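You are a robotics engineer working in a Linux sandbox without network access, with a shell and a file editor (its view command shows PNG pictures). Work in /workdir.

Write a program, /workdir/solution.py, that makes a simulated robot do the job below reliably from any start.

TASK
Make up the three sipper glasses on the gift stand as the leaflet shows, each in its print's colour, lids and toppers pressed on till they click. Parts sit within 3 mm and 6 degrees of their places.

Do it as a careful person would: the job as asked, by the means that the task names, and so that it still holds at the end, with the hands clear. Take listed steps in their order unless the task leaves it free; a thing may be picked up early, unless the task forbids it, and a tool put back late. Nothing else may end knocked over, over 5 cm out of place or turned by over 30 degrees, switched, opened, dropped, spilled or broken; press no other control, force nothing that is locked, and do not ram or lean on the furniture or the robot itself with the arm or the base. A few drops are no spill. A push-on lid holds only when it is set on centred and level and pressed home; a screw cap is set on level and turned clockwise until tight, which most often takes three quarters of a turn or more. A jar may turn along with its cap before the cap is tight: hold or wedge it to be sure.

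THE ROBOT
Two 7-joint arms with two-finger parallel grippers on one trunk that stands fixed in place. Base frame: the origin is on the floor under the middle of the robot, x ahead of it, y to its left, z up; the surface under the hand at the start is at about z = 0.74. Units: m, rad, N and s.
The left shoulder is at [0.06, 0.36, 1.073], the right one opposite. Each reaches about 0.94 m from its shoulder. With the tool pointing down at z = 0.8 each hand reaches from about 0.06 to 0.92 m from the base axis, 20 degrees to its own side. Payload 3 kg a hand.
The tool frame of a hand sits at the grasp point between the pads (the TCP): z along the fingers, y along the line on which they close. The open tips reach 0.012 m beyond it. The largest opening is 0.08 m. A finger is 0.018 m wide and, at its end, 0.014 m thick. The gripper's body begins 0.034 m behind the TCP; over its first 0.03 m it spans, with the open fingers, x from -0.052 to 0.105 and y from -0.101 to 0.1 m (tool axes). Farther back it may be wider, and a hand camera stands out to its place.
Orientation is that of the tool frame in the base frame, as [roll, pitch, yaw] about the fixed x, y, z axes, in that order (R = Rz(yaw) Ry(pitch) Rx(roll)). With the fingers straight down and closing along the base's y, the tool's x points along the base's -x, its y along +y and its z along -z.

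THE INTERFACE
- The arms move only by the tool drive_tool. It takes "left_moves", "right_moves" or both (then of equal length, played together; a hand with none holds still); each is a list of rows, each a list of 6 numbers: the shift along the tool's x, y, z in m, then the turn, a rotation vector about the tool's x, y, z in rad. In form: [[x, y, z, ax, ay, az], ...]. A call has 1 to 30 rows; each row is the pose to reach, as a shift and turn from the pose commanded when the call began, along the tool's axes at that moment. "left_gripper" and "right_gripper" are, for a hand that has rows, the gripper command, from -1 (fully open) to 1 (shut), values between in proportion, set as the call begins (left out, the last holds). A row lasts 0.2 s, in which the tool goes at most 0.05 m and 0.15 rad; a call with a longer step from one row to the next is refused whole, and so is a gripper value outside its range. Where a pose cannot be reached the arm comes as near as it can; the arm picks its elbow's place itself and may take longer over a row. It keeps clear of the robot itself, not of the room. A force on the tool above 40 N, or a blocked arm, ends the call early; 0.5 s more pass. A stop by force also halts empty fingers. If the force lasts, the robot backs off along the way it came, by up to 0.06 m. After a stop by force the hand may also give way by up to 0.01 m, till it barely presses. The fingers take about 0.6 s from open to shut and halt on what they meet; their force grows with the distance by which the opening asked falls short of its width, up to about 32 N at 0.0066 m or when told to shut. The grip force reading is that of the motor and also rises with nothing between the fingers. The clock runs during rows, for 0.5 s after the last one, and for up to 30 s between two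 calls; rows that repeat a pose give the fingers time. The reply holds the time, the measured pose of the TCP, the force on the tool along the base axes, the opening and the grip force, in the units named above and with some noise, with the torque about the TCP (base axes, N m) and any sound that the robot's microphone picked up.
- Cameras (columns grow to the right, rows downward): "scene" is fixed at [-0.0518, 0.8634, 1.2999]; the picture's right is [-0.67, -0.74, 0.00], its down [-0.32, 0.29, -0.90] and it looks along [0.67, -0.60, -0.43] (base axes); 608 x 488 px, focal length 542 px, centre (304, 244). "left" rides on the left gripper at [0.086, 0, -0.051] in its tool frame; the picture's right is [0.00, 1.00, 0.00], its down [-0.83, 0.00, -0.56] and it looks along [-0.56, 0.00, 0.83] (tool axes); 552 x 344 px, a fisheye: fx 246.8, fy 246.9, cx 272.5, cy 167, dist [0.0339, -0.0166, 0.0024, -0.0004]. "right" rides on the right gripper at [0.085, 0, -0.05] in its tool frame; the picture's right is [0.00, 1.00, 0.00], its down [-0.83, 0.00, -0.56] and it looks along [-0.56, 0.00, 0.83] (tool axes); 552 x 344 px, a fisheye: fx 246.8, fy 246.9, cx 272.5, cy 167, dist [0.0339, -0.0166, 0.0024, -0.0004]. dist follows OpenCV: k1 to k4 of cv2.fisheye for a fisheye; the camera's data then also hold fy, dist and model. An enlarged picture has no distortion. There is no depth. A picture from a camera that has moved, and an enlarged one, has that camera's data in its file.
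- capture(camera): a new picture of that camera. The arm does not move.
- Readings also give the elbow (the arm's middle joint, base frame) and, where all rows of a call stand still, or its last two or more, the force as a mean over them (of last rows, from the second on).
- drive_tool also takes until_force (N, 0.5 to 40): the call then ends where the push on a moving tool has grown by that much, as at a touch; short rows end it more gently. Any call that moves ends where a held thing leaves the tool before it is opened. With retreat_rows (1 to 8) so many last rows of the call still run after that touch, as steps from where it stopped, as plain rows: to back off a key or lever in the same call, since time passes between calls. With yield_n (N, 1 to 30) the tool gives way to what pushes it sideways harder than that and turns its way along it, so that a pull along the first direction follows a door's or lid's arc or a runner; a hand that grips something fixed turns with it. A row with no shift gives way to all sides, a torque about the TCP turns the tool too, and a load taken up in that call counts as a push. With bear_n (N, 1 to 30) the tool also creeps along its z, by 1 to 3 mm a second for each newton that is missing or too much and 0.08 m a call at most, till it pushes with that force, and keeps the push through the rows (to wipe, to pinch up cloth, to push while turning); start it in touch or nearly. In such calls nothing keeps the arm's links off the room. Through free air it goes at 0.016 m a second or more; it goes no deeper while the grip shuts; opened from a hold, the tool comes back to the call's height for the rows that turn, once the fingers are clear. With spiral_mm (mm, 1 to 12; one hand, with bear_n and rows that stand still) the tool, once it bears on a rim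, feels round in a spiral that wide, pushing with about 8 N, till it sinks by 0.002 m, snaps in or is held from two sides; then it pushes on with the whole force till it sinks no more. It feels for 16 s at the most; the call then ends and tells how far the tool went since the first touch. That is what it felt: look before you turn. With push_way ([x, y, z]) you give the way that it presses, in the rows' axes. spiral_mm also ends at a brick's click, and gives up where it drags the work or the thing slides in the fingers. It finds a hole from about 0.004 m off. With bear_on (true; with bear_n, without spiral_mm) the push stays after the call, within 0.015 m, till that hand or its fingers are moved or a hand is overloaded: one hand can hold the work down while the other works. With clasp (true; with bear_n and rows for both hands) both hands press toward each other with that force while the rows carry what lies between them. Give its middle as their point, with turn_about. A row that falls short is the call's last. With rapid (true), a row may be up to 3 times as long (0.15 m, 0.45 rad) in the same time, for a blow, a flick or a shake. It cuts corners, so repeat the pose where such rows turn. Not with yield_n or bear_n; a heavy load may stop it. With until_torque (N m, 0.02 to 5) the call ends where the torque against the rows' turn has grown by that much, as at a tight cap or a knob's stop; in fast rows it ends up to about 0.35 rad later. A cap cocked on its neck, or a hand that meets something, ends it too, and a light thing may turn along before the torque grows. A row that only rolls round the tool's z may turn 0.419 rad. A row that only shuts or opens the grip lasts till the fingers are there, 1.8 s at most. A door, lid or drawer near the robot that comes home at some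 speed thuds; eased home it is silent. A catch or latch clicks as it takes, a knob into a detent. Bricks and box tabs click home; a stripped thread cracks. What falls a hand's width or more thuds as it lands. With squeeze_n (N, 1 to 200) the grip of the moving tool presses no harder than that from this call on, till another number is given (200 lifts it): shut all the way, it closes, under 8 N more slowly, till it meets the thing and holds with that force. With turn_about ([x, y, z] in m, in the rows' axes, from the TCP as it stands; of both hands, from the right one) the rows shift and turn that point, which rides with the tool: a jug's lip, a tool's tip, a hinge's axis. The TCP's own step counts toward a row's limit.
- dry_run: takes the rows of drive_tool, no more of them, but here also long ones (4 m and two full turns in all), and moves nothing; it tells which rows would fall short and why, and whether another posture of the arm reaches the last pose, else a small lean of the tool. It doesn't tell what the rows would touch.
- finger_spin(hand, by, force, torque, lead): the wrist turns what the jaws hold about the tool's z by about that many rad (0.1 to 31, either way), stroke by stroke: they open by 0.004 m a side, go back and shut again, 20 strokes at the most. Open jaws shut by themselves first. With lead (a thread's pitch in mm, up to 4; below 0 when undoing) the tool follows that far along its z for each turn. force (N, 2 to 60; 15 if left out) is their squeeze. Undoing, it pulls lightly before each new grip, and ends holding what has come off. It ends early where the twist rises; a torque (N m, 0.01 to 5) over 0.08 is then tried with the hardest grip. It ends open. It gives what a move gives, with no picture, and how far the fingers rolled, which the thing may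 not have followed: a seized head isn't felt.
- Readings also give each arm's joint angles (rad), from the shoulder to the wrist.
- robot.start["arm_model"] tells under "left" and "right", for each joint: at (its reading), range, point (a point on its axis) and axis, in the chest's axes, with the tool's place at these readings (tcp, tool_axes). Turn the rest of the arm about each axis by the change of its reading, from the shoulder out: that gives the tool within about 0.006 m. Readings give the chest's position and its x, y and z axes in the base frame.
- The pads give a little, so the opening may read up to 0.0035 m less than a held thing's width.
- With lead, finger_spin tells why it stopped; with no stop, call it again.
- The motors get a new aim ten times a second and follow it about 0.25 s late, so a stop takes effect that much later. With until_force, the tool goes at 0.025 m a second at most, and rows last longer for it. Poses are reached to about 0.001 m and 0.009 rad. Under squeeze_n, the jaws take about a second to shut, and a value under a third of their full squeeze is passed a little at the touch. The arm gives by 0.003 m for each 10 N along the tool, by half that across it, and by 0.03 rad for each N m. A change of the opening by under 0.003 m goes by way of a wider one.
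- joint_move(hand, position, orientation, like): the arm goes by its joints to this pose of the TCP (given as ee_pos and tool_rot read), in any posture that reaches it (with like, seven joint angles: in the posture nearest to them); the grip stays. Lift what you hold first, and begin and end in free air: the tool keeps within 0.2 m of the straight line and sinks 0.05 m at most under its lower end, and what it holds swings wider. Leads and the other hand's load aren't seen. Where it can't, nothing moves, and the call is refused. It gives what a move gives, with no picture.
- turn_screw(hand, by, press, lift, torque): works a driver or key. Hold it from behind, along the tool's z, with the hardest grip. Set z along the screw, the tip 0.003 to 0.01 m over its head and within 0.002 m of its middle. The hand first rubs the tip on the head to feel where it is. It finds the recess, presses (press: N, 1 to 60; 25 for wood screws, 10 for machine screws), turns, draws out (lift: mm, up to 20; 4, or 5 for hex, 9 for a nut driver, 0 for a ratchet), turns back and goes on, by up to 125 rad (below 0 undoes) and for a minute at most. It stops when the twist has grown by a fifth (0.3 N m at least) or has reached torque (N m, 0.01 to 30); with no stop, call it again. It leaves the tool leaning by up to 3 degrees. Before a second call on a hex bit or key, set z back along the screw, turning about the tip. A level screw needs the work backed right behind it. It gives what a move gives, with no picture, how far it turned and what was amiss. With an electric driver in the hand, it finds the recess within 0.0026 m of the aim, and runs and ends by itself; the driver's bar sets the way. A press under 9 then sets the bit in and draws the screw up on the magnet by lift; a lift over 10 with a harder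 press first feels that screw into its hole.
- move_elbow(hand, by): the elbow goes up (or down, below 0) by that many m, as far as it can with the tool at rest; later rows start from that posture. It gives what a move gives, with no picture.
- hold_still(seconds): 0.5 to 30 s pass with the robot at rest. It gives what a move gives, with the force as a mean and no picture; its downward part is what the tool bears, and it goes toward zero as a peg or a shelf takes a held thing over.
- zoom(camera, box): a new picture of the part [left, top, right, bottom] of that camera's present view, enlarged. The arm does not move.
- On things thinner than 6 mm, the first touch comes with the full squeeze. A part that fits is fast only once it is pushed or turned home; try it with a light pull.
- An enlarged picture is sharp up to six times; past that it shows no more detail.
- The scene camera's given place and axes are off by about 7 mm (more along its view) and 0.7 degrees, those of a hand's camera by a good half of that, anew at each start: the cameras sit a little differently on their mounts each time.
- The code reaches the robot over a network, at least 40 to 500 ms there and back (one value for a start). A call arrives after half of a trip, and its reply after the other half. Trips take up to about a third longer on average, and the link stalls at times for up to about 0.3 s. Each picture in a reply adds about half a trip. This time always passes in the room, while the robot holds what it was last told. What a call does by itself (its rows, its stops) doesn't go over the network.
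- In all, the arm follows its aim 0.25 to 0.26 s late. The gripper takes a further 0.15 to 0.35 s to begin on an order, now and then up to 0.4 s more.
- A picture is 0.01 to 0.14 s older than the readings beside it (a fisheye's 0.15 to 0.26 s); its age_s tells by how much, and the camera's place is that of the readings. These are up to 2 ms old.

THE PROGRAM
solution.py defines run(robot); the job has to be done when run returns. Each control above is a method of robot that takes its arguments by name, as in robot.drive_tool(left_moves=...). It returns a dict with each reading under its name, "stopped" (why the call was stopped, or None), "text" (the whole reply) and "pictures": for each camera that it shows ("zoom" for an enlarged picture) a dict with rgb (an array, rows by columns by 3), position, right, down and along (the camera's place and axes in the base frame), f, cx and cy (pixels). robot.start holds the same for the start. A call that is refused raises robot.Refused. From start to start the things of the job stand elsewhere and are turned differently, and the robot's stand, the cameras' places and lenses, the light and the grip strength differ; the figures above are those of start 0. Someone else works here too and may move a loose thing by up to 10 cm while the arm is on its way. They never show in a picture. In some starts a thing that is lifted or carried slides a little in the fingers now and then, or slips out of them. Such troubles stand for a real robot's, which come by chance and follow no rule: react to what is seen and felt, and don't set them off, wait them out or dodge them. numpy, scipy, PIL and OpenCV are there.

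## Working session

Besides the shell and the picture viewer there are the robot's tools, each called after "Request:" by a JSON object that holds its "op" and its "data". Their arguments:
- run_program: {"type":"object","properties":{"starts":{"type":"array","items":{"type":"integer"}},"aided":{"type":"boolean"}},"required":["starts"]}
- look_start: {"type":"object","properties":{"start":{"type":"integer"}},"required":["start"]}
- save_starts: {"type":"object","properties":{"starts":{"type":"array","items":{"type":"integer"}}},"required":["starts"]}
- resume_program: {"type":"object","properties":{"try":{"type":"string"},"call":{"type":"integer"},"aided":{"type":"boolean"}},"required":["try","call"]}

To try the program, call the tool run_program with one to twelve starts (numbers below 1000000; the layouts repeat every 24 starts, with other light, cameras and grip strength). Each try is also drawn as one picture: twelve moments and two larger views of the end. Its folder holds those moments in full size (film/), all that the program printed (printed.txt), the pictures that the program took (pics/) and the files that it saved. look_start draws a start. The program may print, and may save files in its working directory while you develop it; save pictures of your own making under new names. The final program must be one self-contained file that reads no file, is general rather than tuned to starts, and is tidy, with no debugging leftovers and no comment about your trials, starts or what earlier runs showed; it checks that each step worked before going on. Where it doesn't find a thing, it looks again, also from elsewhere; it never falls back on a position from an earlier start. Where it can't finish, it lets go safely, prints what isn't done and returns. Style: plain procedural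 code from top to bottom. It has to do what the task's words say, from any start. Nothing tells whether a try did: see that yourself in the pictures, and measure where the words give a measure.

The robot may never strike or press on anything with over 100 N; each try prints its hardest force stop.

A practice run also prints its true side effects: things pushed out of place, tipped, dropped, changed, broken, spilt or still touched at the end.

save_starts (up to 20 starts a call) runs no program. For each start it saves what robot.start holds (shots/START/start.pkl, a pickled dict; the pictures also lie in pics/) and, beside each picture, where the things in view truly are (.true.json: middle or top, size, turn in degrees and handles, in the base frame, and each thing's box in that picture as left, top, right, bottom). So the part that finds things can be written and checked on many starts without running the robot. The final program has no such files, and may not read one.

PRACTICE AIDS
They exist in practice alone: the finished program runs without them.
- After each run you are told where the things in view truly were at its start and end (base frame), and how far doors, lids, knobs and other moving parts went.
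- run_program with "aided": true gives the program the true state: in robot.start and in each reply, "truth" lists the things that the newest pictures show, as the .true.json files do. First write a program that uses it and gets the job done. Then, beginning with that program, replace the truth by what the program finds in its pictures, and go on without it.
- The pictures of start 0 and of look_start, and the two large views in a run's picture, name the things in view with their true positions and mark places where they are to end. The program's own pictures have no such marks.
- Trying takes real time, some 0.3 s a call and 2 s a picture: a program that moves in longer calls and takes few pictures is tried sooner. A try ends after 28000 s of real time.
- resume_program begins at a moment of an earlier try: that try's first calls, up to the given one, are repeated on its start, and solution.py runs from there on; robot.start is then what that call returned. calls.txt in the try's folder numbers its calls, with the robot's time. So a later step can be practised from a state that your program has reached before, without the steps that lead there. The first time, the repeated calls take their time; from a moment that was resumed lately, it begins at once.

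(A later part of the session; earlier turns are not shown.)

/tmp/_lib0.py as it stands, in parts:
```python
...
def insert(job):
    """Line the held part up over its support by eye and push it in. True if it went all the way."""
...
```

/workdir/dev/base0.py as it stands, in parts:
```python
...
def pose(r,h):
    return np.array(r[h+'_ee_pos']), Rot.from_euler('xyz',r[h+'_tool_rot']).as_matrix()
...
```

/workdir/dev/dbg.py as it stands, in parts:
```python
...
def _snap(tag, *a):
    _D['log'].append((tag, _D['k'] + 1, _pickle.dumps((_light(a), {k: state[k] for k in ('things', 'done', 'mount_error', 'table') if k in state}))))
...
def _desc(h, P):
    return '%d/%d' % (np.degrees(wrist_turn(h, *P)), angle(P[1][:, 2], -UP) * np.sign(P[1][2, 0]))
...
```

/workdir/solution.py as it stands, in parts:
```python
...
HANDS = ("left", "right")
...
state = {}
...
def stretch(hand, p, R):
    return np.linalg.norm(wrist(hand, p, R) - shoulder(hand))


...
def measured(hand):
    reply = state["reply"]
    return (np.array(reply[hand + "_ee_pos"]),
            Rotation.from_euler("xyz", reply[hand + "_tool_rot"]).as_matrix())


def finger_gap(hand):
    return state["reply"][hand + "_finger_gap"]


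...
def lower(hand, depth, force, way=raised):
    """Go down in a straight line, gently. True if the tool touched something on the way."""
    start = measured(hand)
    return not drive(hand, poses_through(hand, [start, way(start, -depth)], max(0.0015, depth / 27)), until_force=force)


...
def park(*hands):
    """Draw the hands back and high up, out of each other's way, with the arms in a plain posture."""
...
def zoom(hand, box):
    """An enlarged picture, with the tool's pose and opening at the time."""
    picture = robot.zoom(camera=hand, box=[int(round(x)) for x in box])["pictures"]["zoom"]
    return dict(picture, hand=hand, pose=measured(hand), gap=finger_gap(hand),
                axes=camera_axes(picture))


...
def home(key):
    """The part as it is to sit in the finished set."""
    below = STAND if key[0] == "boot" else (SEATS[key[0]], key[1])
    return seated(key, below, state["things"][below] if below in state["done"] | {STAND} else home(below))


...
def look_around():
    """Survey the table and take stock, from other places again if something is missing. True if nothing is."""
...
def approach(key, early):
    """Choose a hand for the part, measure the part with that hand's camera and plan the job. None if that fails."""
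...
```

View /workdir/runs/039_start129/film.png

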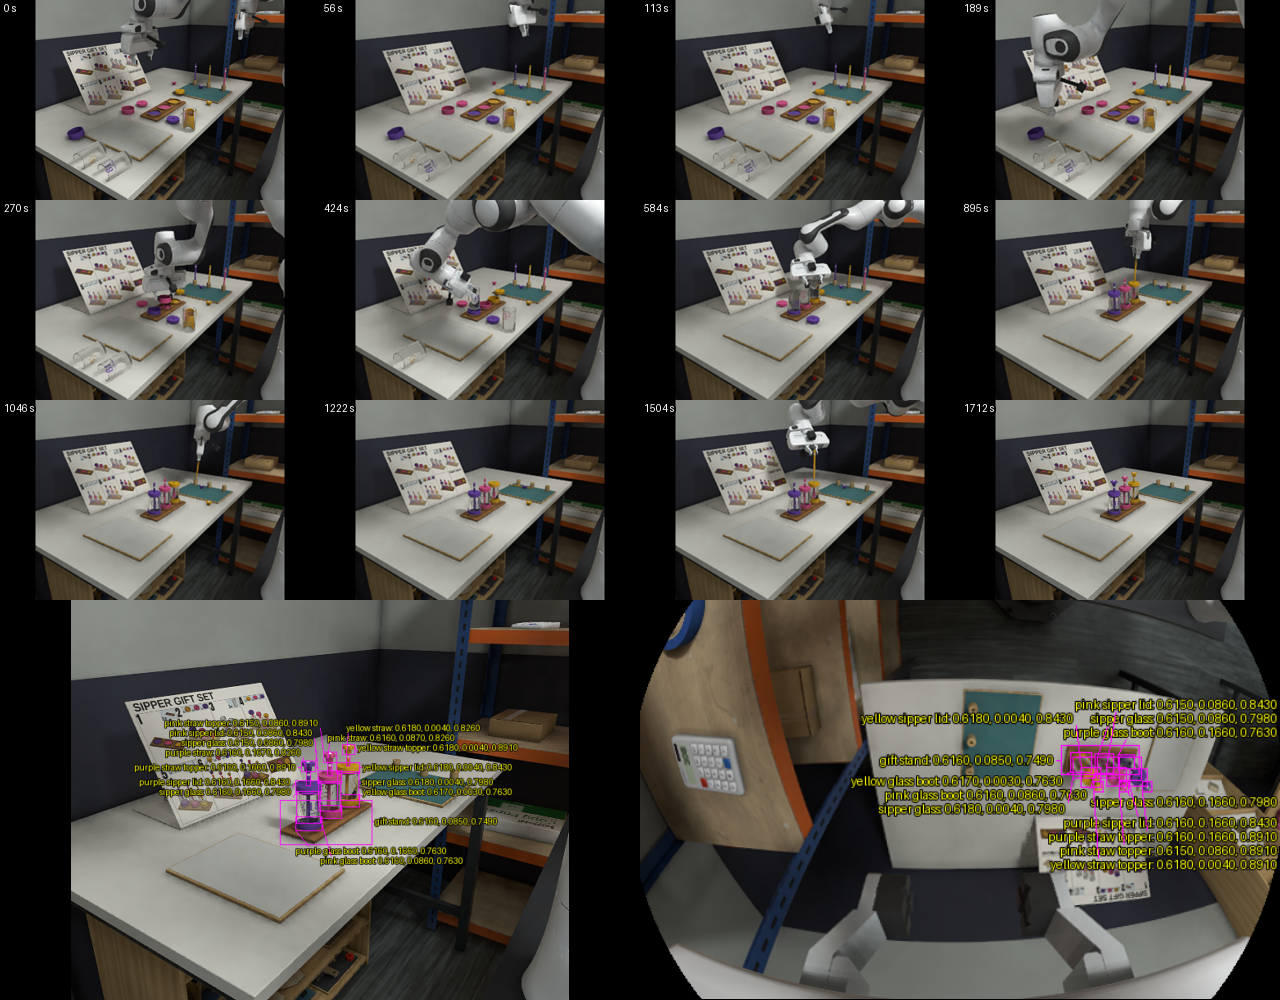

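```bash
cd /workdir && mkdir -p look && cat > dev/sheet.py <<'E'
import glob,re,sys,cv2,numpy as np
def pics(d): return sorted(((int(re.findall(r'(\d+)_zoom',f)[0]),f) for f in glob.glob(d+'/pics/*_zoom.png')))
def tile(n,f,tag,s=250):
    im=cv2.resize(cv2.imread(f),(s,s),interpolation=cv2.INTER_AREA); cv2.putText(im,f'{tag}:{n}',(4,16),0,0.55,(0,0,0),3); cv2.putText(im,f'{tag}:{n}',(4,16),0,0.55,(255,255,255),1); return im
def sheet(out,rows,s=250):
    w=max(map(len,rows)); cv2.imwrite(out,np.vstack([np.hstack(r+[np.zeros((s,s,3),np.uint8)]*(w-len(r))) for r in rows]))
E
python3 - <<'P'
import sys; sys.path.insert(0,'dev')
from sheet import *
rows=[]
for d,c in [('038_start112',232),('038_start115',477),('038_start117',765),('038_start118',193),('038_start119',240),('039_start126',387)]:
    P=pics('runs/'+d); i=[n for n,_ in P].index(c)
    print(d,[n for n,_ in P][max(0,i-8):i+14])
    rows.append([tile(n,f,d[-3:]) for n,f in P[i-5:i]+P[i+10:i+11]])
sheet('look/extra_a.png',rows)
P=pics('runs/038_start110'); print([n for n,_ in P])
P=pics('runs/039_start129'); print([n for n,_ in P])
P
```

```text
038_start112 [179, 182, 191, 203, 207, 220, 222, 225, 232, 234, 236, 238, 240, 243, 248, 250, 252, 254, 261, 264, 275, 279]
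038_start115 [431, 439, 449, 452, 459, 462, 471, 474, 477, 479, 481, 483, 485, 487, 493, 495, 497, 499, 505, 508, 516, 520]
038_start117 [704, 712, 715, 719, 738, 742, 749, 752, 765, 767, 769, 771, 773, 775, 781, 783, 785, 787, 793, 796, 806, 811]
038_start118 [123, 142, 146, 160, 164, 173, 179, 182, 193, 195, 197, 200, 202, 204, 210, 212, 214, 216, 222, 225, 233, 236]
038_start119 [189, 201, 205, 216, 219, 228, 234, 237, 240, 243, 245, 247, 249, 251, 257, 259, 261, 263, 273, 277, 288, 291]
039_start126 [334, 337, 344, 347, 355, 363, 380, 384, 387, 389, 391, 394, 396, 398, 403, 405, 407, 409, 419, 423, 432, 435]
[6, 8, 11, 13, 15, 18, 24, 27, 29, 31, 38, 40, 44, 47, 51, 54, 56, 61, 69, 71, 75, 77, 82, 84, 87, 90, 97, 100, 102, 106, 109, 112, 129, 132, 142, 145, 154, 163, 166, 170, 172, 174, 176, 178, 181, 186, 188, 190, 193, 203, 208, 213, 216, 218, 220, 222, 224, 230, 232, 234, 236, 246, 250, 256, 258, 260, 262, 264, 266, 272, 274, 276, 278, 288, 292, 298, 300, 302, 304, 306, 308, 313, 315, 318, 320, 330, 334, 340, 342, 344, 346, 348, 350, 355, 357, 359, 361, 372, 376, 381, 384, 386, 388, 390, 392, 397, 399, 401, 403, 409, 411, 413, 415, 417, 419, 424, 426, 428, 431, 441, 445, 455, 459, 468, 471, 478, 481, 489, 495, 498, 506, 509, 517, 531, 535, 542, 545, 553, 575, 580, 602, 606, 631, 633, 647, 651, 655, 663, 669, 672, 679, 682, 690, 702, 705, 715, 719, 727, 734, 737, 744, 747, 756, 762, 765, 772, 775, 783, 793, 796, 805, 808, 816, 821, 824, 832, 835, 844, 850, 853, 863, 867, 875, 885, 888, 898, 901, 909, 911, 914, 922, 925, 939, 941, 944, 946, 948, 950, 955, 957, 959, 961, 966, 969, 977, 980, 988, 992, 995, 1003, 1006, 1016, 1020, 1028, 1031, 1035]
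[6, 8, 10, 13, 15, 17, 24, 26, 28, 31, 38, 41, 45, 47, 52, 55, 58, 62, 70, 74, 77, 80, 84, 88, 90, 94, 102, 106, 111, 115, 117, 121, 135, 138, 147, 151, 159, 166, 170, 177, 181, 189, 198, 202, 210, 213, 222, 257, 261, 291, 294, 311, 314, 329, 334, 342, 351, 355, 363, 366, 375, 395, 398, 415, 419, 436, 441, 455, 460, 468, 479, 483, 493, 496, 504, 514, 518, 526, 529, 537, 545, 548, 555, 558, 567, 575, 578, 588, 592, 601, 611, 615, 625, 628, 636, 641, 644, 653, 656, 663, 670, 677, 685, 688, 696, 703, 711, 714, 721, 728, 736, 743, 749, 752, 759, 766, 774, 782, 785, 792, 799, 807, 810, 818, 825, 832, 839, 847, 851, 859, 867, 876, 885, 889, 897, 905, 914, 917, 921, 924, 933, 935, 937, 939, 941, 943, 948, 950, 952, 954, 1000, 1004, 1046, 1048, 1050, 1052, 1054, 1056, 1062, 1064, 1066, 1068, 1113, 1117, 1164, 1166, 1168, 1170, 1172, 1174, 1179, 1181, 1183, 1185, 1230, 1234, 1274, 1277, 1289, 1292, 1304, 1309, 1317, 1325, 1328, 1338, 1342, 1350, 1353, 1357, 1375, 1379, 1384, 1387, 1395, 1398, 1406, 1409, 1412, 1419, 1422, 1430, 1433, 1441, 1443, 1446]
```

View /workdir/look/extra_a.png

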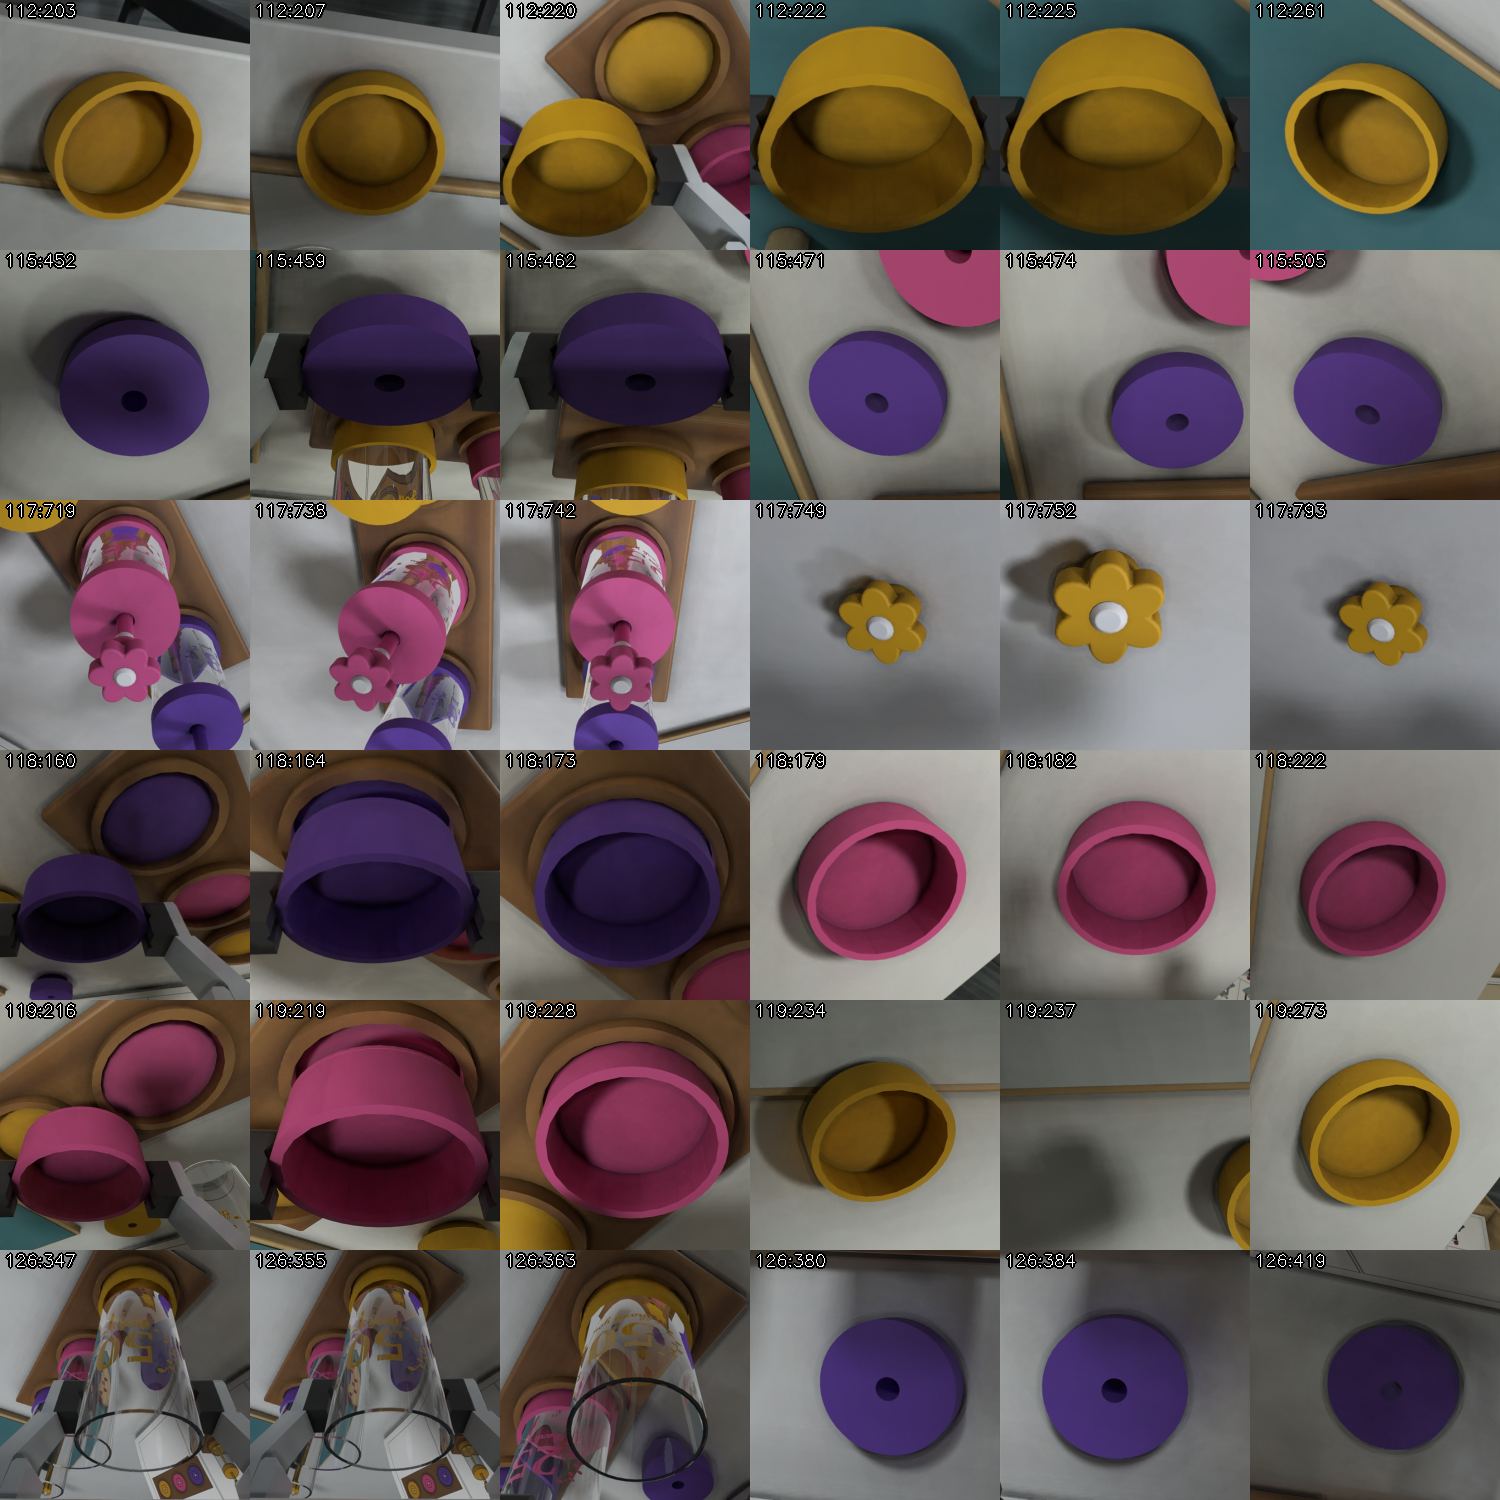

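```bash
cd /workdir && python3 - <<'P'
import sys; sys.path.insert(0,'dev')
from sheet import *
P=dict(pics('runs/038_start110'))
sel=[[129,132,142,145,154,163],[166,203,208,246,250,288],[292,330,334,372,376,441],[445,455,459,468,471,478],[911,914,922,925,966,969]]
sheet('look/s110.png',[[tile(n,P[n],'110') for n in r] for r in sel])
P
sed -n '150,260p' runs/038_start110/calls.txt | awk '{printf "%s:%s:%s  ",$1,$2,$4} END{print ""}'
```

```text
150:270.3:drive_tool  151:270.4:zoom  152:272.7:drive_tool  153:272.8:zoom  154:275.1:drive_tool  155:275.2:zoom  156:276.5:drive_tool  157:278.3:joint_move  158:281.1:drive_tool  159:284.5:drive_tool  160:284.6:zoom  161:287.0:drive_tool  162:287.1:zoom  163:289.1:drive_tool  164:289.2:zoom  165:291.6:drive_tool  166:291.6:zoom  167:317.6:drive_tool  168:320.4:joint_move  169:322.8:dry_run  170:322.9:dry_run  171:323.2:dry_run  172:329.8:drive_tool  173:330.6:drive_tool  174:332.4:drive_tool  175:332.5:zoom  176:332.7:dry_run  177:334.6:drive_tool  178:336.0:drive_tool  179:336.1:zoom  180:340.6:drive_tool  181:344.0:joint_move  182:347.0:drive_tool  183:350.2:drive_tool  184:350.3:zoom  185:352.6:drive_tool  186:352.9:zoom  187:355.2:drive_tool  188:355.3:zoom  189:357.4:drive_tool  190:357.5:zoom  191:359.8:drive_tool  192:359.9:zoom  193:362.2:drive_tool  194:362.2:zoom  195:363.6:drive_tool  196:366.1:joint_move  197:369.7:drive_tool  198:373.1:drive_tool  199:373.2:zoom  200:375.5:drive_tool  201:375.6:zoom  202:377.7:drive_tool  203:377.8:zoom  204:380.1:drive_tool  205:380.2:zoom  206:410.0:drive_tool  207:412.2:joint_move  208:414.9:dry_run  209:415.0:dry_run  210:415.3:dry_run  211:422.7:drive_tool  212:423.5:drive_tool  213:425.3:drive_tool  214:425.4:zoom  215:425.7:dry_run  216:427.5:drive_tool  217:428.9:drive_tool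  218:429.0:zoom  219:433.7:drive_tool  220:437.3:joint_move  221:440.3:drive_tool  222:443.5:drive_tool  223:443.6:zoom  224:445.9:drive_tool  225:446.0:zoom  226:448.3:drive_tool  227:448.4:zoom  228:450.5:drive_tool  229:450.6:zoom  230:452.9:drive_tool  231:453.0:zoom  232:455.3:drive_tool  233:455.4:zoom  234:456.7:drive_tool  235:458.6:joint_move  236:461.4:drive_tool  237:464.8:drive_tool  238:464.9:zoom  239:467.2:drive_tool  240:467.3:zoom  241:469.4:drive_tool  242:469.5:zoom  243:471.8:drive_tool  244:471.9:zoom  245:498.0:drive_tool  246:500.0:joint_move  247:502.3:dry_run  248:502.4:dry_run  249:502.7:dry_run  250:509.3:drive_tool  251:510.1:drive_tool  252:511.9:drive_tool  253:512.0:zoom  254:512.3:dry_run  255:514.1:drive_tool  256:515.5:drive_tool  257:515.6:zoom  258:520.0:drive_tool  259:523.3:joint_move  260:526.3:drive_tool  
```

View /workdir/look/s110.png

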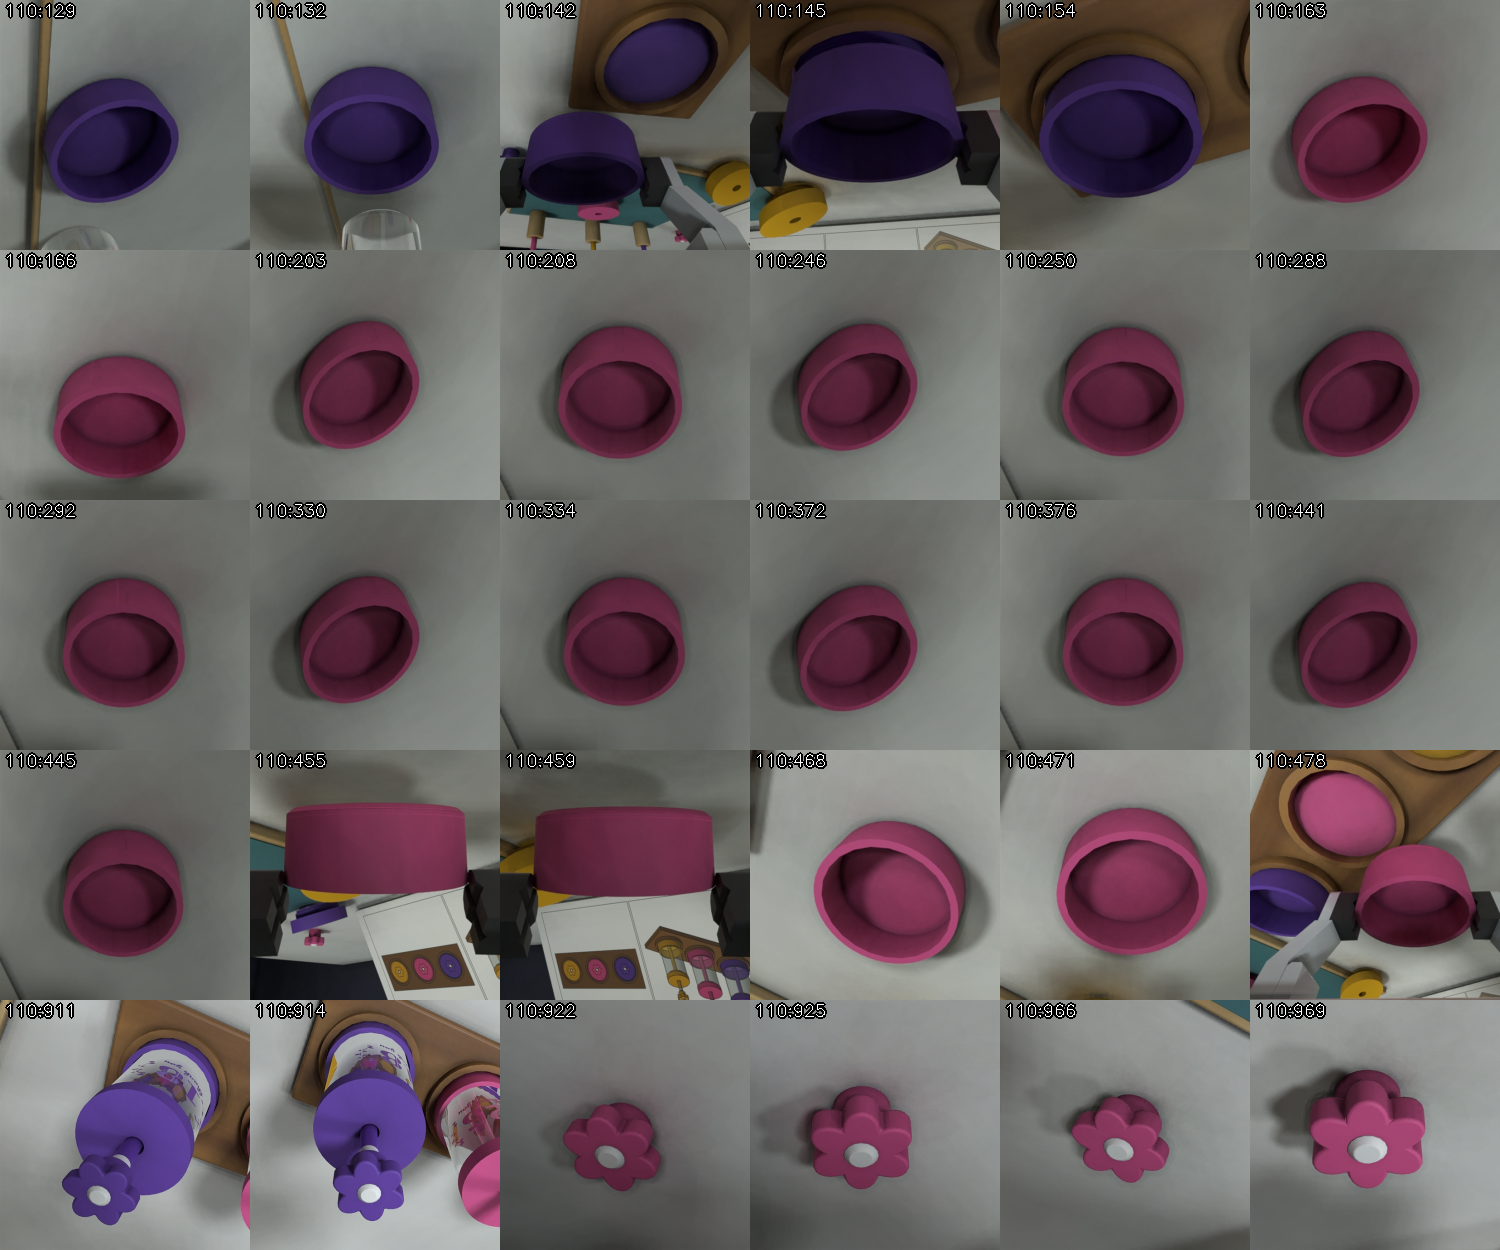

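```bash
cd /workdir && python3 - <<'P'
import sys; sys.path.insert(0,'dev')
from sheet import *
P=dict(pics('runs/039_start129'))
sel=[[641,644,653,656,663,670,677],[685,688,696,711,743,749,752],[759,782,785,810,851,889,917],[921,924,1000,1004,1113,1117,1230],[1234,1274,1277,1289,1292,1304,1309]]
sheet('look/s129.png',[[tile(n,P[n],'129',220) for n in r] for r in sel],220)
P
cat dev/dbg.py | head -120; cat dev/mkexp2.py
```

```text
# ---- development wrappers
import time as _time, pickle as _pickle, traceback as _tb
np.set_printoptions(precision=4, suppress=True, linewidth=200)
_D = dict(n=0, t0=_time.time(), truth=[], log=[], k=0, out=open('log.txt', 'w'))
_KIND = {'glass boot': 'boot', 'sipper lid': 'lid', 'straw topper': 'topper', 'straw': 'straw', 'sipper glass': 'glass', 'gift stand': 'stand'}
_STANDS = {0: [0.61, 0.184], 1: [0.705, 0.213], 2: [0.716, 0.192], 3: [0.785, 0.153], 4: [0.614, 0.17], 5: [0.4, 0.213], 6: [0.622, 0.183], 7: [0.817, 0.185], 8: [0.723, 0.165], 9: [0.616, 0.085], 10: [0.599, 0.18], 11: [0.511, 0.202]}
_DROPS = {}
def _p(*a):
    print('%4d %4d' % (_time.time() - _D['t0'], state['reply'].get('clock', 0)), *a, file=_D['out'], flush=True)
def _truth(part):
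    c = [t for t in _D['truth'] if [v for k, v in _KIND.items() if t['name'].endswith(k)][:1] == [part['kind']] and (part['kind'] in ('glass', 'stand') or t['name'].startswith(part['colour']))]
    return min(c, key=lambda t: np.linalg.norm(t['centre'] - part['p'])) if c else None
def _err(part):
    if part is None: return 'None'
    t = _truth(part)
    s = '%s %s sc%d tilt%.1f' % ((part['colour'] or '-')[:3], part['kind'], 100 * part.get('score', 0), tilt(part))
    return s + (' err%s/%d' % (((part['p'] - t['centre'] - UP * .003 * (part['kind'] == 'stand')) * 1000).round(1), t['tilt']) if t else ' at %s' % part['p'].round(3))
def _save(tag, pictures, parts, known=()):
    ims = []
    for pic in pictures:
        im = np.clip(pic['rgb'] * 1.25, 0, 255).astype(np.uint8)
        for part in parts:
            if part:
                for u in outline(pic, part, known)[1]: cv2.circle(im, (int(u[0] * 8), int(u[1] * 8)), 6, (0, 255, 0), -1, cv2.LINE_AA, 3)
        ims.append(cv2.resize(im, (552, 552)))
    _D['k'] += 1
    cv2.imwrite('d%03d_%s.jpg' % (_D['k'], tag), np.hstack(ims)[..., ::-1])
    return 'd%03d' % _D['k']
def _light(x):
    if isinstance(x, dict) and 'rgb' in x: return {k: v for k, v in x.items() if k in ('position', 'axes', 'f', 'cx', 'cy', 'hand', 'pose', 'gap', 'n', 'truth')}
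    if isinstance(x, (list, tuple)): return type(x)(map(_light, x))
    return x
def _snap(tag, *a):
    _D['log'].append((tag, _D['k'] + 1, _pickle.dumps((_light(a), {k: state[k] for k in ('things', 'done', 'mount_error', 'table') if k in state}))))
def _wrap(name):
    def deco(f):
        g = globals()[name]
        globals()[name] = lambda *a, **k: f(g, *a, **k)
    return deco
def _watch(truth):
    cur = _D.get('key')
    for t in truth:
        if 'glass' == t['name'].split()[-1] or 'centre' not in t: continue
        old = _D.setdefault('seen', {}).get(t['name'])
        twins = sum(u['name'] == t['name'] for u in truth) > 1 or 'holder' in t['name']
        if old is not None and not twins and np.linalg.norm(np.subtract(old['centre'], t['centre'])) > 0.004:
            mine = any(t['name'].startswith(k[1]) and t['name'].endswith(k[0]) for k in _D.get('touched', []))
            if not mine: _p('!! TRUTH moved', t['name'], old['centre'], '>', t['centre'], t['tilt'])
        _D['seen'][t['name']] = t
class _Rob:
    def __init__(s, r): s.r = r; s.start = r.start; s.Refused = r.Refused
    def __getattr__(s, n):
        def call(**k):
            try: r = getattr(s.r, n)(**k)
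            except s.Refused as e: _p('!! refused', n, str(e)[:150]); raise
            if n == 'zoom': _D['truth'] = r.get('truth', []); _watch(_D['truth'])
            if isinstance(r, dict) and 'right_elbow' in r:
                for h in HANDS:
                    q = np.array(r[h + '_joint angles']); e = r[h + '_elbow']
                    if h == 'right' and e[1] < -0.43 or abs(q[2]) > 1.2:
                        if _D.get('elb', -99) < r['clock'] - 15: _p('!  elbow', n, h, e, q.round(1), r[h + '_ee_pos'])
                        _D['elb'] = r['clock']
            if n in ('move_elbow', 'joint_move'): _D[n] = _D.get(n, 0) + 1
            if 'leant' in r.get('text', '') if isinstance(r, dict) else 0: _p('!! leant', r['text'][r['text'].index('leant') - 30:][:90])
            if n in ('move_elbow', 'joint_move') and r['stopped']: _p('!!', n, r['stopped'][:120])
            if n == 'dry_run': _D['dry'] = _D.get('dry', 0) + 1
            if n == 'drive_tool' and (r['stopped'] and 'as was asked' not in r['stopped'] or r.get('heard', 'snap') != 'snap'): _p('!! drive:', (r['stopped'] or '')[:160], r.get('heard', ''))
            return r
        return call
@_wrap('zoom')
def _(g, *a):
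    pic = g(*a); pic['n'] = _D['n']; pic['truth'] = _D['truth']; _D['n'] += 1; _D['log'].append(('pic', pic['n'], _light(pic))); return pic
@_wrap('move')
def _(g, hand, way, *a, **k):
    r = g(hand, way, *a, **k)
    if not r: _p('!! move failed', hand, way[-1][0].round(3), measured(hand)[0].round(3), 'gap', finger_gap(hand), state['reply']['text'][:0])
    return r
@_wrap('go_to_view')
def _(g, *a):
    r = g(*a)
    if not r: _p('!! no view')
    return r
_ls = least_squares
def least_squares(f, x, **k):
    r = _ls(f, x, **k); _D['res'] = abs(f(r.x)); _D['x'] = r.x; return r
@_wrap('measure_mount')
def _(g, hand, target):
    r = g(hand, target); e = _D['x']
    _p('mount' if r else '!! mount', hand, r, (e[:3] * 1000).round(1), np.degrees(e[3:6]).round(2), 'n', (len(_D['res']) - 7) // 4, 'res', np.percentile(_D['res'], [50, 90, 100]).round(1), _err(dict(target, p=e[6:])), target['p'].round(2)); return r
@_wrap('find_painted')
def _(g, pictures):
    _snap('stock', pictures); g(pictures)
@_wrap('find_glasses')
def _(g, pictures):
    _snap('glasses', pictures); g(pictures); miss = [k for k in ORDER if k not in state['things']]
    _p('!! stock' if miss or _D.get('key') else 'stock', np.array(state['table']), 'missing', miss, ' '.join('%s%s:%d%s' % (k[0][0], str(k[1] or '-')[:2], 100 * v.get('score', 0), '/%d' % tilt(v) if tilt(v) > 8 else '') for k, v in state['things'].items() if k not in state['done'] and k[0] != 'holder'))
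@_wrap('print_marks')
def _(g, *a):
    r = g(*a); _p('   marks', r.round()); return r
@_wrap('examine')
def _(g, hand, part, R, known):
    r = g(hand, part, R, known); _snap('examine', r[1], part, known, r[0]); far = r[0] is None or np.linalg.norm(r[0]['p'] - part['p']) > 0.008
    _p('!! examine' if far else '  examine', hand, _err(r[0]), 'moved %.1f' % (1000 * np.linalg.norm(r[0]['p'] - part['p'])) if r[0] else '', r[1] and _save('examine', r[1], [r[0] or part], around(part, known))); return r
def _desc(h, P):
    return '%d/%d' % (np.degrees(wrist_turn(h, *P)), angle(P[1][:, 2], -UP) * np.sign(P[1][2, 0]))
@_wrap('approach')
def _(g, key, early):
    _D['key'] = key; _p('PICK', key, 'early' * early); _snap('pick', key); job = g(key, early)
    if not job: _p('!! no job', key)
    return job
@_wrap('grip')
def _(g, job):
    _D.setdefault('touched', []).append(job['key']); _snap('job', job); r = g(job); h = job['hand']
    _p('  picked' if r else '!! pick failed', job['key'], h, _desc(h, job['pose']), '>', _desc(h, job['put']), job['goal'].get('on', 'rest%d' % tilt(job['goal'])), 'gap', finger_gap(h), 'F', state['reply'][h + '_gripper_force'], 'off', ((measured(h)[0] - job['pose'][0]) * 1000).round(1), 'held', (job['held']['p'] * 1000).round(1) if 'held' in job else '')
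    return r
@_wrap('check_grip')
def _(g, job, pic):
    held = job['held']; r = g(job, pic); new = job['held']; _snap('grip', pic, held, new); part = carried(measured(job['hand']), new)
    odd = new is held or np.linalg.norm(new['p'] - held['p']) > 0.003 or angle(new['R'][:, 2], held['R'][:, 2]) > 3
    _p('!! grip' if odd else '  grip', _err(part), 'shift', ((new['p'] - held['p']) * 1000).round(1), 'turn %.1f' % angle(new['R'][:, 2], held['R'][:, 2]), _save('grip', [pic], [part])); return r
"""mkexp2.py RUN TAG INDEX BODY: solution.py = p1..p5 + that snapshot's state + dev/BODY.py"""
from rp import *
import base64,zlib
r=Run(sys.argv[1]); a=r.use(r.snaps(sys.argv[2])[int(sys.argv[3])]); print(a); st=dict(r.g['state'],job=None,failed=[],detours=0)
for h in st['lens']: st['lens'][h]={k:(np.zeros(v.shape,np.uint8) if k=='rgb' else v) for k,v in st['lens'][h].items()}
src='\n\n'.join(open(f'dev/{p}.py').read().strip('\n')+'\n' for p in ('p1','p2','p3','p4','p5'))
src+='\nimport pickle,zlib,base64\n_S=pickle.loads(zlib.decompress(base64.b64decode(%r)))\n'%base64.b64encode(zlib.compress(pickle.dumps(st))).decode()
src+='''
np.set_printoptions(precision=4, suppress=True, linewidth=200)
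def setup(machine):
    global robot
    robot=machine; state.update(_S); state['reply']=machine.start
'''
open('solution.py','w').write(src+open(f'dev/{sys.argv[4]}.py').read())
```

View /workdir/look/s129.png

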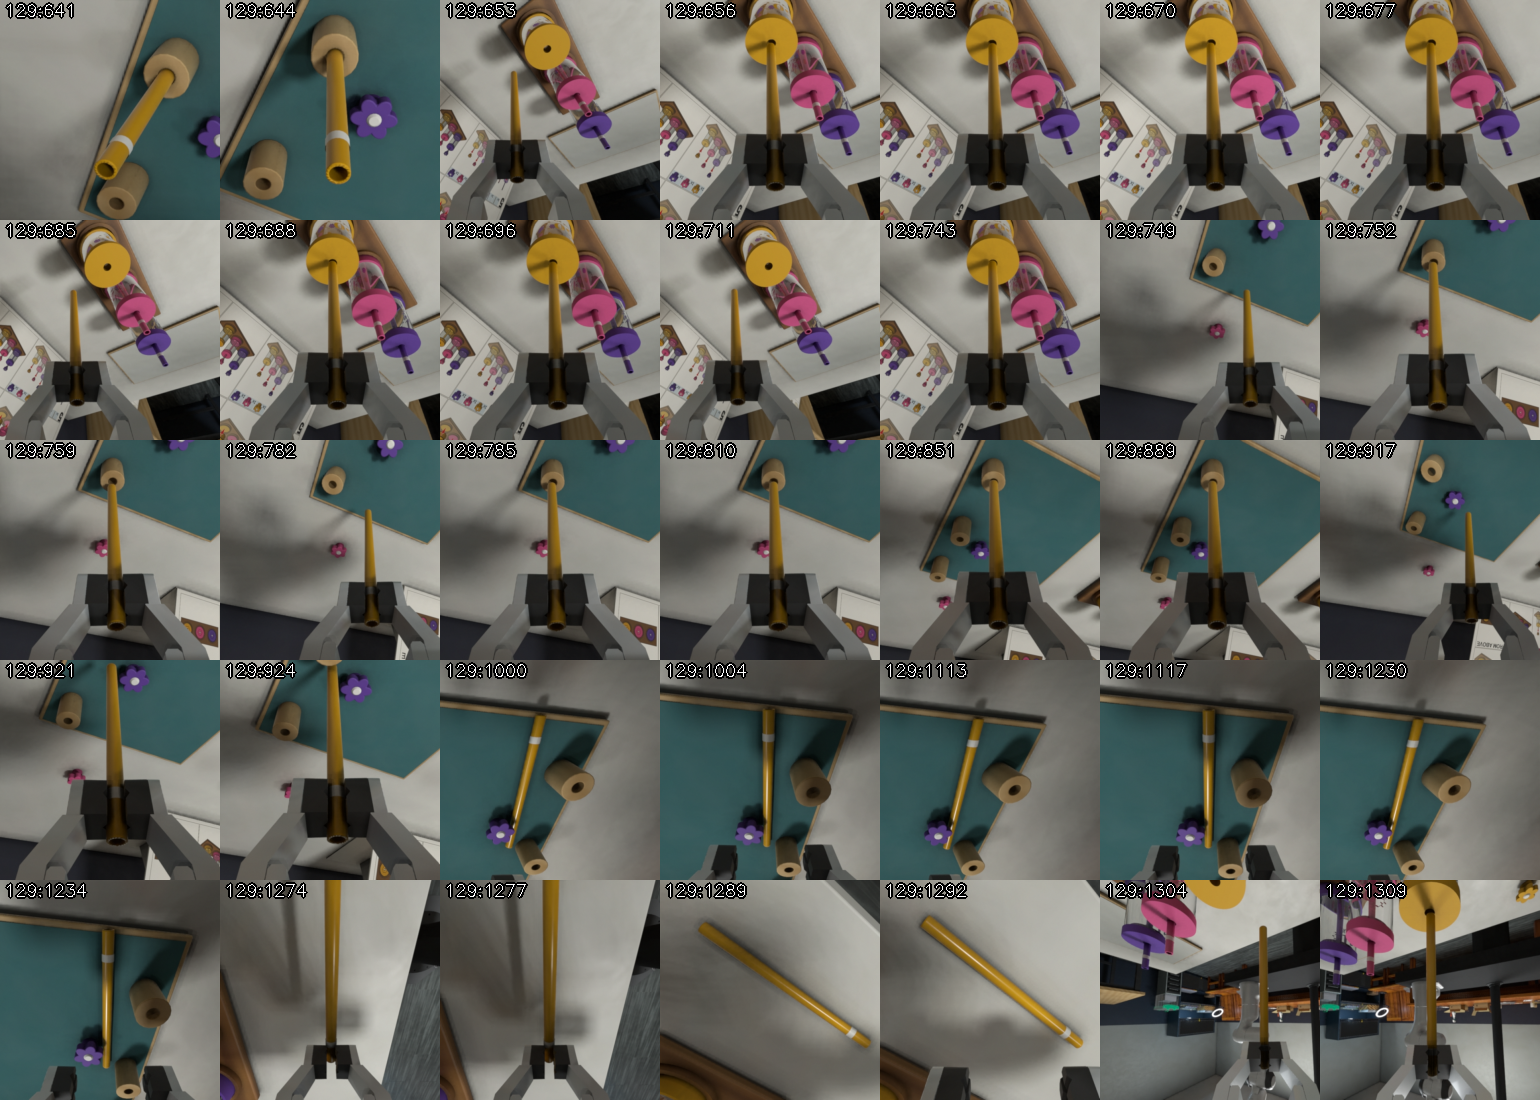

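```bash
cd /workdir && python3 - <<'P'
import sys; sys.path.insert(0,'dev')
from sheet import *
for d,sel in (('039_start129',[641,644,653,656,663,670,677,685,688,696,703,711,743,749,752,759,917,921,924,933,1000,1004,1046]),('038_start110',[154,163,166,170,203,208,441,445])):
    P=[n for n,_ in pics('runs/'+d)]; L=[l.split() for l in open(f'runs/{d}/calls.txt')]; Z=[(l[0],l[1]) for l in L if l[3]=='zoom']
    print(d,len(P),len(Z),[(n,Z[P.index(n)]) for n in sel])
P
sed -n '120,200p' dev/dbg.py; cat dev/rp.py | head -50
```

```text
039_start129 206 206 [(641, ('595', '836.1')), (644, ('598', '838.9')), (653, ('606', '854.7')), (656, ('609', '858.9')), (663, ('616', '865.6')), (670, ('623', '872.4')), (677, ('630', '879.2')), (685, ('638', '887.5')), (688, ('641', '891.6')), (696, ('648', '898.4')), (703, ('655', '910.5')), (711, ('663', '918.7')), (743, ('694', '955.4')), (749, ('700', '963.3')), (752, ('703', '967.0')), (759, ('710', '976.6')), (917, ('865', '1148.7')), (921, ('869', '1152.7')), (924, ('872', '1156.2')), (933, ('880', '1173.5')), (1000, ('946', '1233.8')), (1004, ('950', '1236.8')), (1046, ('992', '1267.4'))]
038_start110 216 216 [(154, ('131', '238.5')), (163, ('139', '252.6')), (166, ('142', '255.8')), (170, ('145', '263.0')), (203, ('175', '332.5')), (208, ('179', '336.1')), (441, ('397', '847.2')), (445, ('401', '850.8'))]
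    _p('!! grip' if odd else '  grip', _err(part), 'shift', ((new['p'] - held['p']) * 1000).round(1), 'turn %.1f' % angle(new['R'][:, 2], held['R'][:, 2]), _save('grip', [pic], [part])); return r
@_wrap('find_support')
def _(g, job, pictures):
    below = job['goal']['on']; old = state['things'][below]; _snap('support', job, pictures); ok = g(job, pictures); r = state['things'][below] if ok else None
    _p('  support' if r and np.linalg.norm(r['p'] - old['p']) < 0.005 else '!! support', _err(r), 'shift', ((r['p'] - old['p']) * 1000).round(1) if r else '', _save('support', pictures, [r or old], around(old, others(below, job['key'])))); return ok
@_wrap('push_in')
def _(g, job, nudge):
    r = g(job, nudge); c = carried(measured(job['hand']), job['held'])
    _p('  PUSH' if r else '!! PUSH', job['key'], r, nudge * 1000, ((c['p'] - job['goal']['p']) * 1000).round(1), state['heard']); return r
@_wrap('set_down')
def _(g, job):
    t = state['reply']['clock']; r = g(job); c = carried(measured(job['hand']), job['held']); (r or state['reply']['clock'] > t) and _p('!  set down', job['key'], r, 'tilt', int(tilt(job['goal'])), ((c['p'] - job['goal']['p']) * 1000).round(1)); return r
@_wrap('put_aside')
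def _(g, job):
    _p('!! put aside', job['key'], 'holds', holds(job)); _snap('aside', job); g(job)
@_wrap('sits_right')
def _(g, job):
    r = g(job); new = state['things'][job['key']]
    _p('  sits' if r else '!! sits', bool(r), _err(new), 'off', ((new['p'] - job['goal']['p']) * 1000).round(1)); return r
@_wrap('measure_topper')
def _(g, hand, key, R):
    got = []; t0 = globals()['track']
    def spy(pictures, *a):
        got.append((pictures, t0(pictures, *a))); return got[-1][1]
    globals()['track'] = spy
    try: r = g(hand, key, R)
    finally: globals()['track'] = t0
    if got:
        (pics, stand), (_, top) = got; off = top['p'] - seated(('boot', key[1]), STAND, stand)['mouth']; _snap('topper', pics, stand, top)
        _p('!  TOP' if r else '!! TOP', key[1], hand, (off * 1000).round(1), '%.1f' % (1000 * np.hypot(*off[:2])), 'tilt %.1f sc %d/%d' % (tilt(top), 100 * top['score'], 100 * stand['score']), _save('top', pics, [stand, top], others(STAND, key)))
    else: _p('!! TOP no views', key)
    return r
@_wrap('travel')
def _(g, hand, goal, gap=None, held=None):
    key = held and (held['kind'], held['colour'])
    if key in _D['drops'] and np.linalg.norm(goal[0] - measured(hand)[0]) > 0.08: _D['cut'] = _D['drops'].pop(key)
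    return g(hand, goal, gap, held)
@_wrap('drive')
def _(g, hand, poses, gap=None, **k):
    if 'cut' not in _D: return g(hand, poses, gap, **k)
    f = _D.pop('cut'); n = max(1, int(f * len(poses)) - 2); g(hand, poses[:n]); g(hand, (poses[n:] + poses[-1:] * 3)[:3], finger_gap(hand) + 0.02)
    _p('!! FORCED DROP', _D['key'], f, poses[n - 1][0].round(3)); move(hand, [raised(measured(hand), 0.03)]); drive(hand, [measured(hand)] * 3, 0); return False
@_wrap('run')
def _(g, machine):
    st = [t['centre'] for t in machine.start.get('truth', []) if t['name'] == 'gift stand']
    lay = min(_STANDS, key=lambda k: np.linalg.norm(np.subtract(_STANDS[k], st[0][:2]))) if st else None
    _D['drops'] = {(dict(b='boot', g='glass', l='lid', s='straw', t='topper')[w[0]], COLOURS[int(w[1])]): float(w[2:]) for w in _DROPS.get(lay, '').split()}
    print('layout', lay, __import__('os').getcwd(), _D['drops'], file=_D['out'])
    try: g(_Rob(machine))
    except Exception: print(_tb.format_exc()[-700:]); _p('!!', _tb.format_exc())
    _p('!  END', len(state['done']), 'pics', _D['n'], 'dry', _D.get('dry'), 'elbow', _D.get('move_elbow'), 'jm', _D.get('joint_move'), 'MB', __import__('resource').getrusage(0).ru_maxrss // 1024)
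    _pickle.dump(dict(log=_D['log'], state={k: v for k, v in state.items() if k not in ('reply',)}), open('log.pkl', 'wb'))
"""replay helper: r=Run('015_start2'); tag,args=r.snap(51)"""
from dv import *
from PIL import Image
class Run:
    def __init__(s,name,g=None):
        s.g=g or lib('p1','p2','p3','p4','p5'); s.dir=f'/workdir/runs/{name}/'
        d=pickle.load(open(s.dir+'log.pkl','rb')); s.log=d['log']; s.state=d['state']
        s.files=sorted(glob.glob(s.dir+'pics/*zoom*.png'),key=lambda f:int(os.path.basename(f).split('_')[0]))
        s.g['state'].clear(); s.g['state'].update(s.state); s.g['state'].setdefault('failed',[])
        s.g['can_take']=lambda *a:True
    def pic(s,p):
        return s.g['develop'](dict(p,rgb=np.array(Image.open(s.files[p['n']]).convert('RGB'))))
    def full(s,x):
        if isinstance(x,dict) and 'axes' in x and 'n' in x: return s.pic(x)
        if isinstance(x,(list,tuple)): return type(x)(map(s.full,x))
        return x
    def snaps(s,tag): return [e for e in s.log if e[0]==tag]
    def use(s,e):
        a,st=pickle.loads(e[2]); s.g['state'].update(st); return s.full(a)
    def snap(s,tag,k): return s.use([e for e in s.log if e[0]==tag and e[1]==k][-1])
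```

```bash
cd /workdir && ./mk dbg && cat >> solution.py <<'E'


_full = run
def make_up_glasses():
    key = ("boot", "pink")
    state["things"][("boot", "purple")] = home(("boot", "purple")); state["done"].add(("boot", "purple"))
    for _ in range(2):
        park(*HANDS)
        job = approach(key, False)
        if job: _p('job', job['hand'], job['pose'][0], job['goal'].get('on')); break
        look_around()
_plan = plan
def plan(key, early, hands):
    _snap('plan', key, hands); _D['log'].append(('pose', 0, {h: measured(h) for h in HANDS}))
    r = _plan(key, early, hands); _p('plan', hands, state['things'][key]['p'], r and (r['hand'], r['pose'][0], _desc(r['hand'], r['pose']), stretch(r['hand'], *r['pose']), r['goal'].get('on'))); return r
_ct = can_take
def can_take(hand, pose):
    r = _ct(hand, pose)
    if not r: _p('   cannot', hand, pose[0], _desc(hand, pose), stretch(hand, *pose))
    return r
def run(machine):
    if machine.start['clock'] < 100:
        return _full(machine)
    global robot
    robot = machine; state.update(reply=machine.start, heard='')
    def show(tag):
        r = robot.zoom(camera='right', box=[142, 0, 402, 260]); p, R = measured('right')
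        print(tag, 'tcp', p, 'z', R[:, 2], 'x', R[:, 0], 'gap', finger_gap('right'), state['reply']['right_ft_force'])
        for t in r['truth']:
            if t['name'] in ('yellow straw', 'yellow sipper lid'): print('  ', {k: v for k, v in t.items() if k not in ('box', 'handles')}, 'in tool', (np.array(t['centre']) - p) @ R * 1000)
    show('start')
    print(lower('right', 0.02, 3), state['reply']['stopped']); show('lowered')
E
sed -n '595,645p' runs/039_start129/calls.txt | awk '{printf "%s:%s:%s  ",$1,$2,$4} END{print ""}'
```

```text
1975 solution.py
595:836.1:zoom  596:837.7:drive_tool  597:838.9:drive_tool  598:838.9:zoom  599:840.5:drive_tool  600:841.9:drive_tool  601:843.0:drive_tool  602:847.8:drive_tool  603:849.4:drive_tool  604:853.1:drive_tool  605:854.7:drive_tool  606:854.7:zoom  607:857.6:drive_tool  608:858.8:drive_tool  609:858.9:zoom  610:860.1:drive_tool  611:861.0:drive_tool  612:862.0:drive_tool  613:863.3:drive_tool  614:864.5:drive_tool  615:865.6:drive_tool  616:865.6:zoom  617:866.9:drive_tool  618:867.8:drive_tool  619:868.8:drive_tool  620:870.0:drive_tool  621:871.2:drive_tool  622:872.4:drive_tool  623:872.4:zoom  624:873.7:drive_tool  625:874.6:drive_tool  626:875.5:drive_tool  627:876.8:drive_tool  628:878.0:drive_tool  629:879.2:drive_tool  630:879.2:zoom  631:880.5:drive_tool  632:881.4:drive_tool  633:882.4:drive_tool  634:883.6:drive_tool  635:884.8:drive_tool  636:886.4:drive_tool  637:887.5:drive_tool  638:887.5:zoom  639:890.4:drive_tool  640:891.6:drive_tool  641:891.6:zoom  642:892.9:drive_tool  643:893.8:drive_tool  644:894.7:drive_tool  645:896.0:drive_tool  
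```

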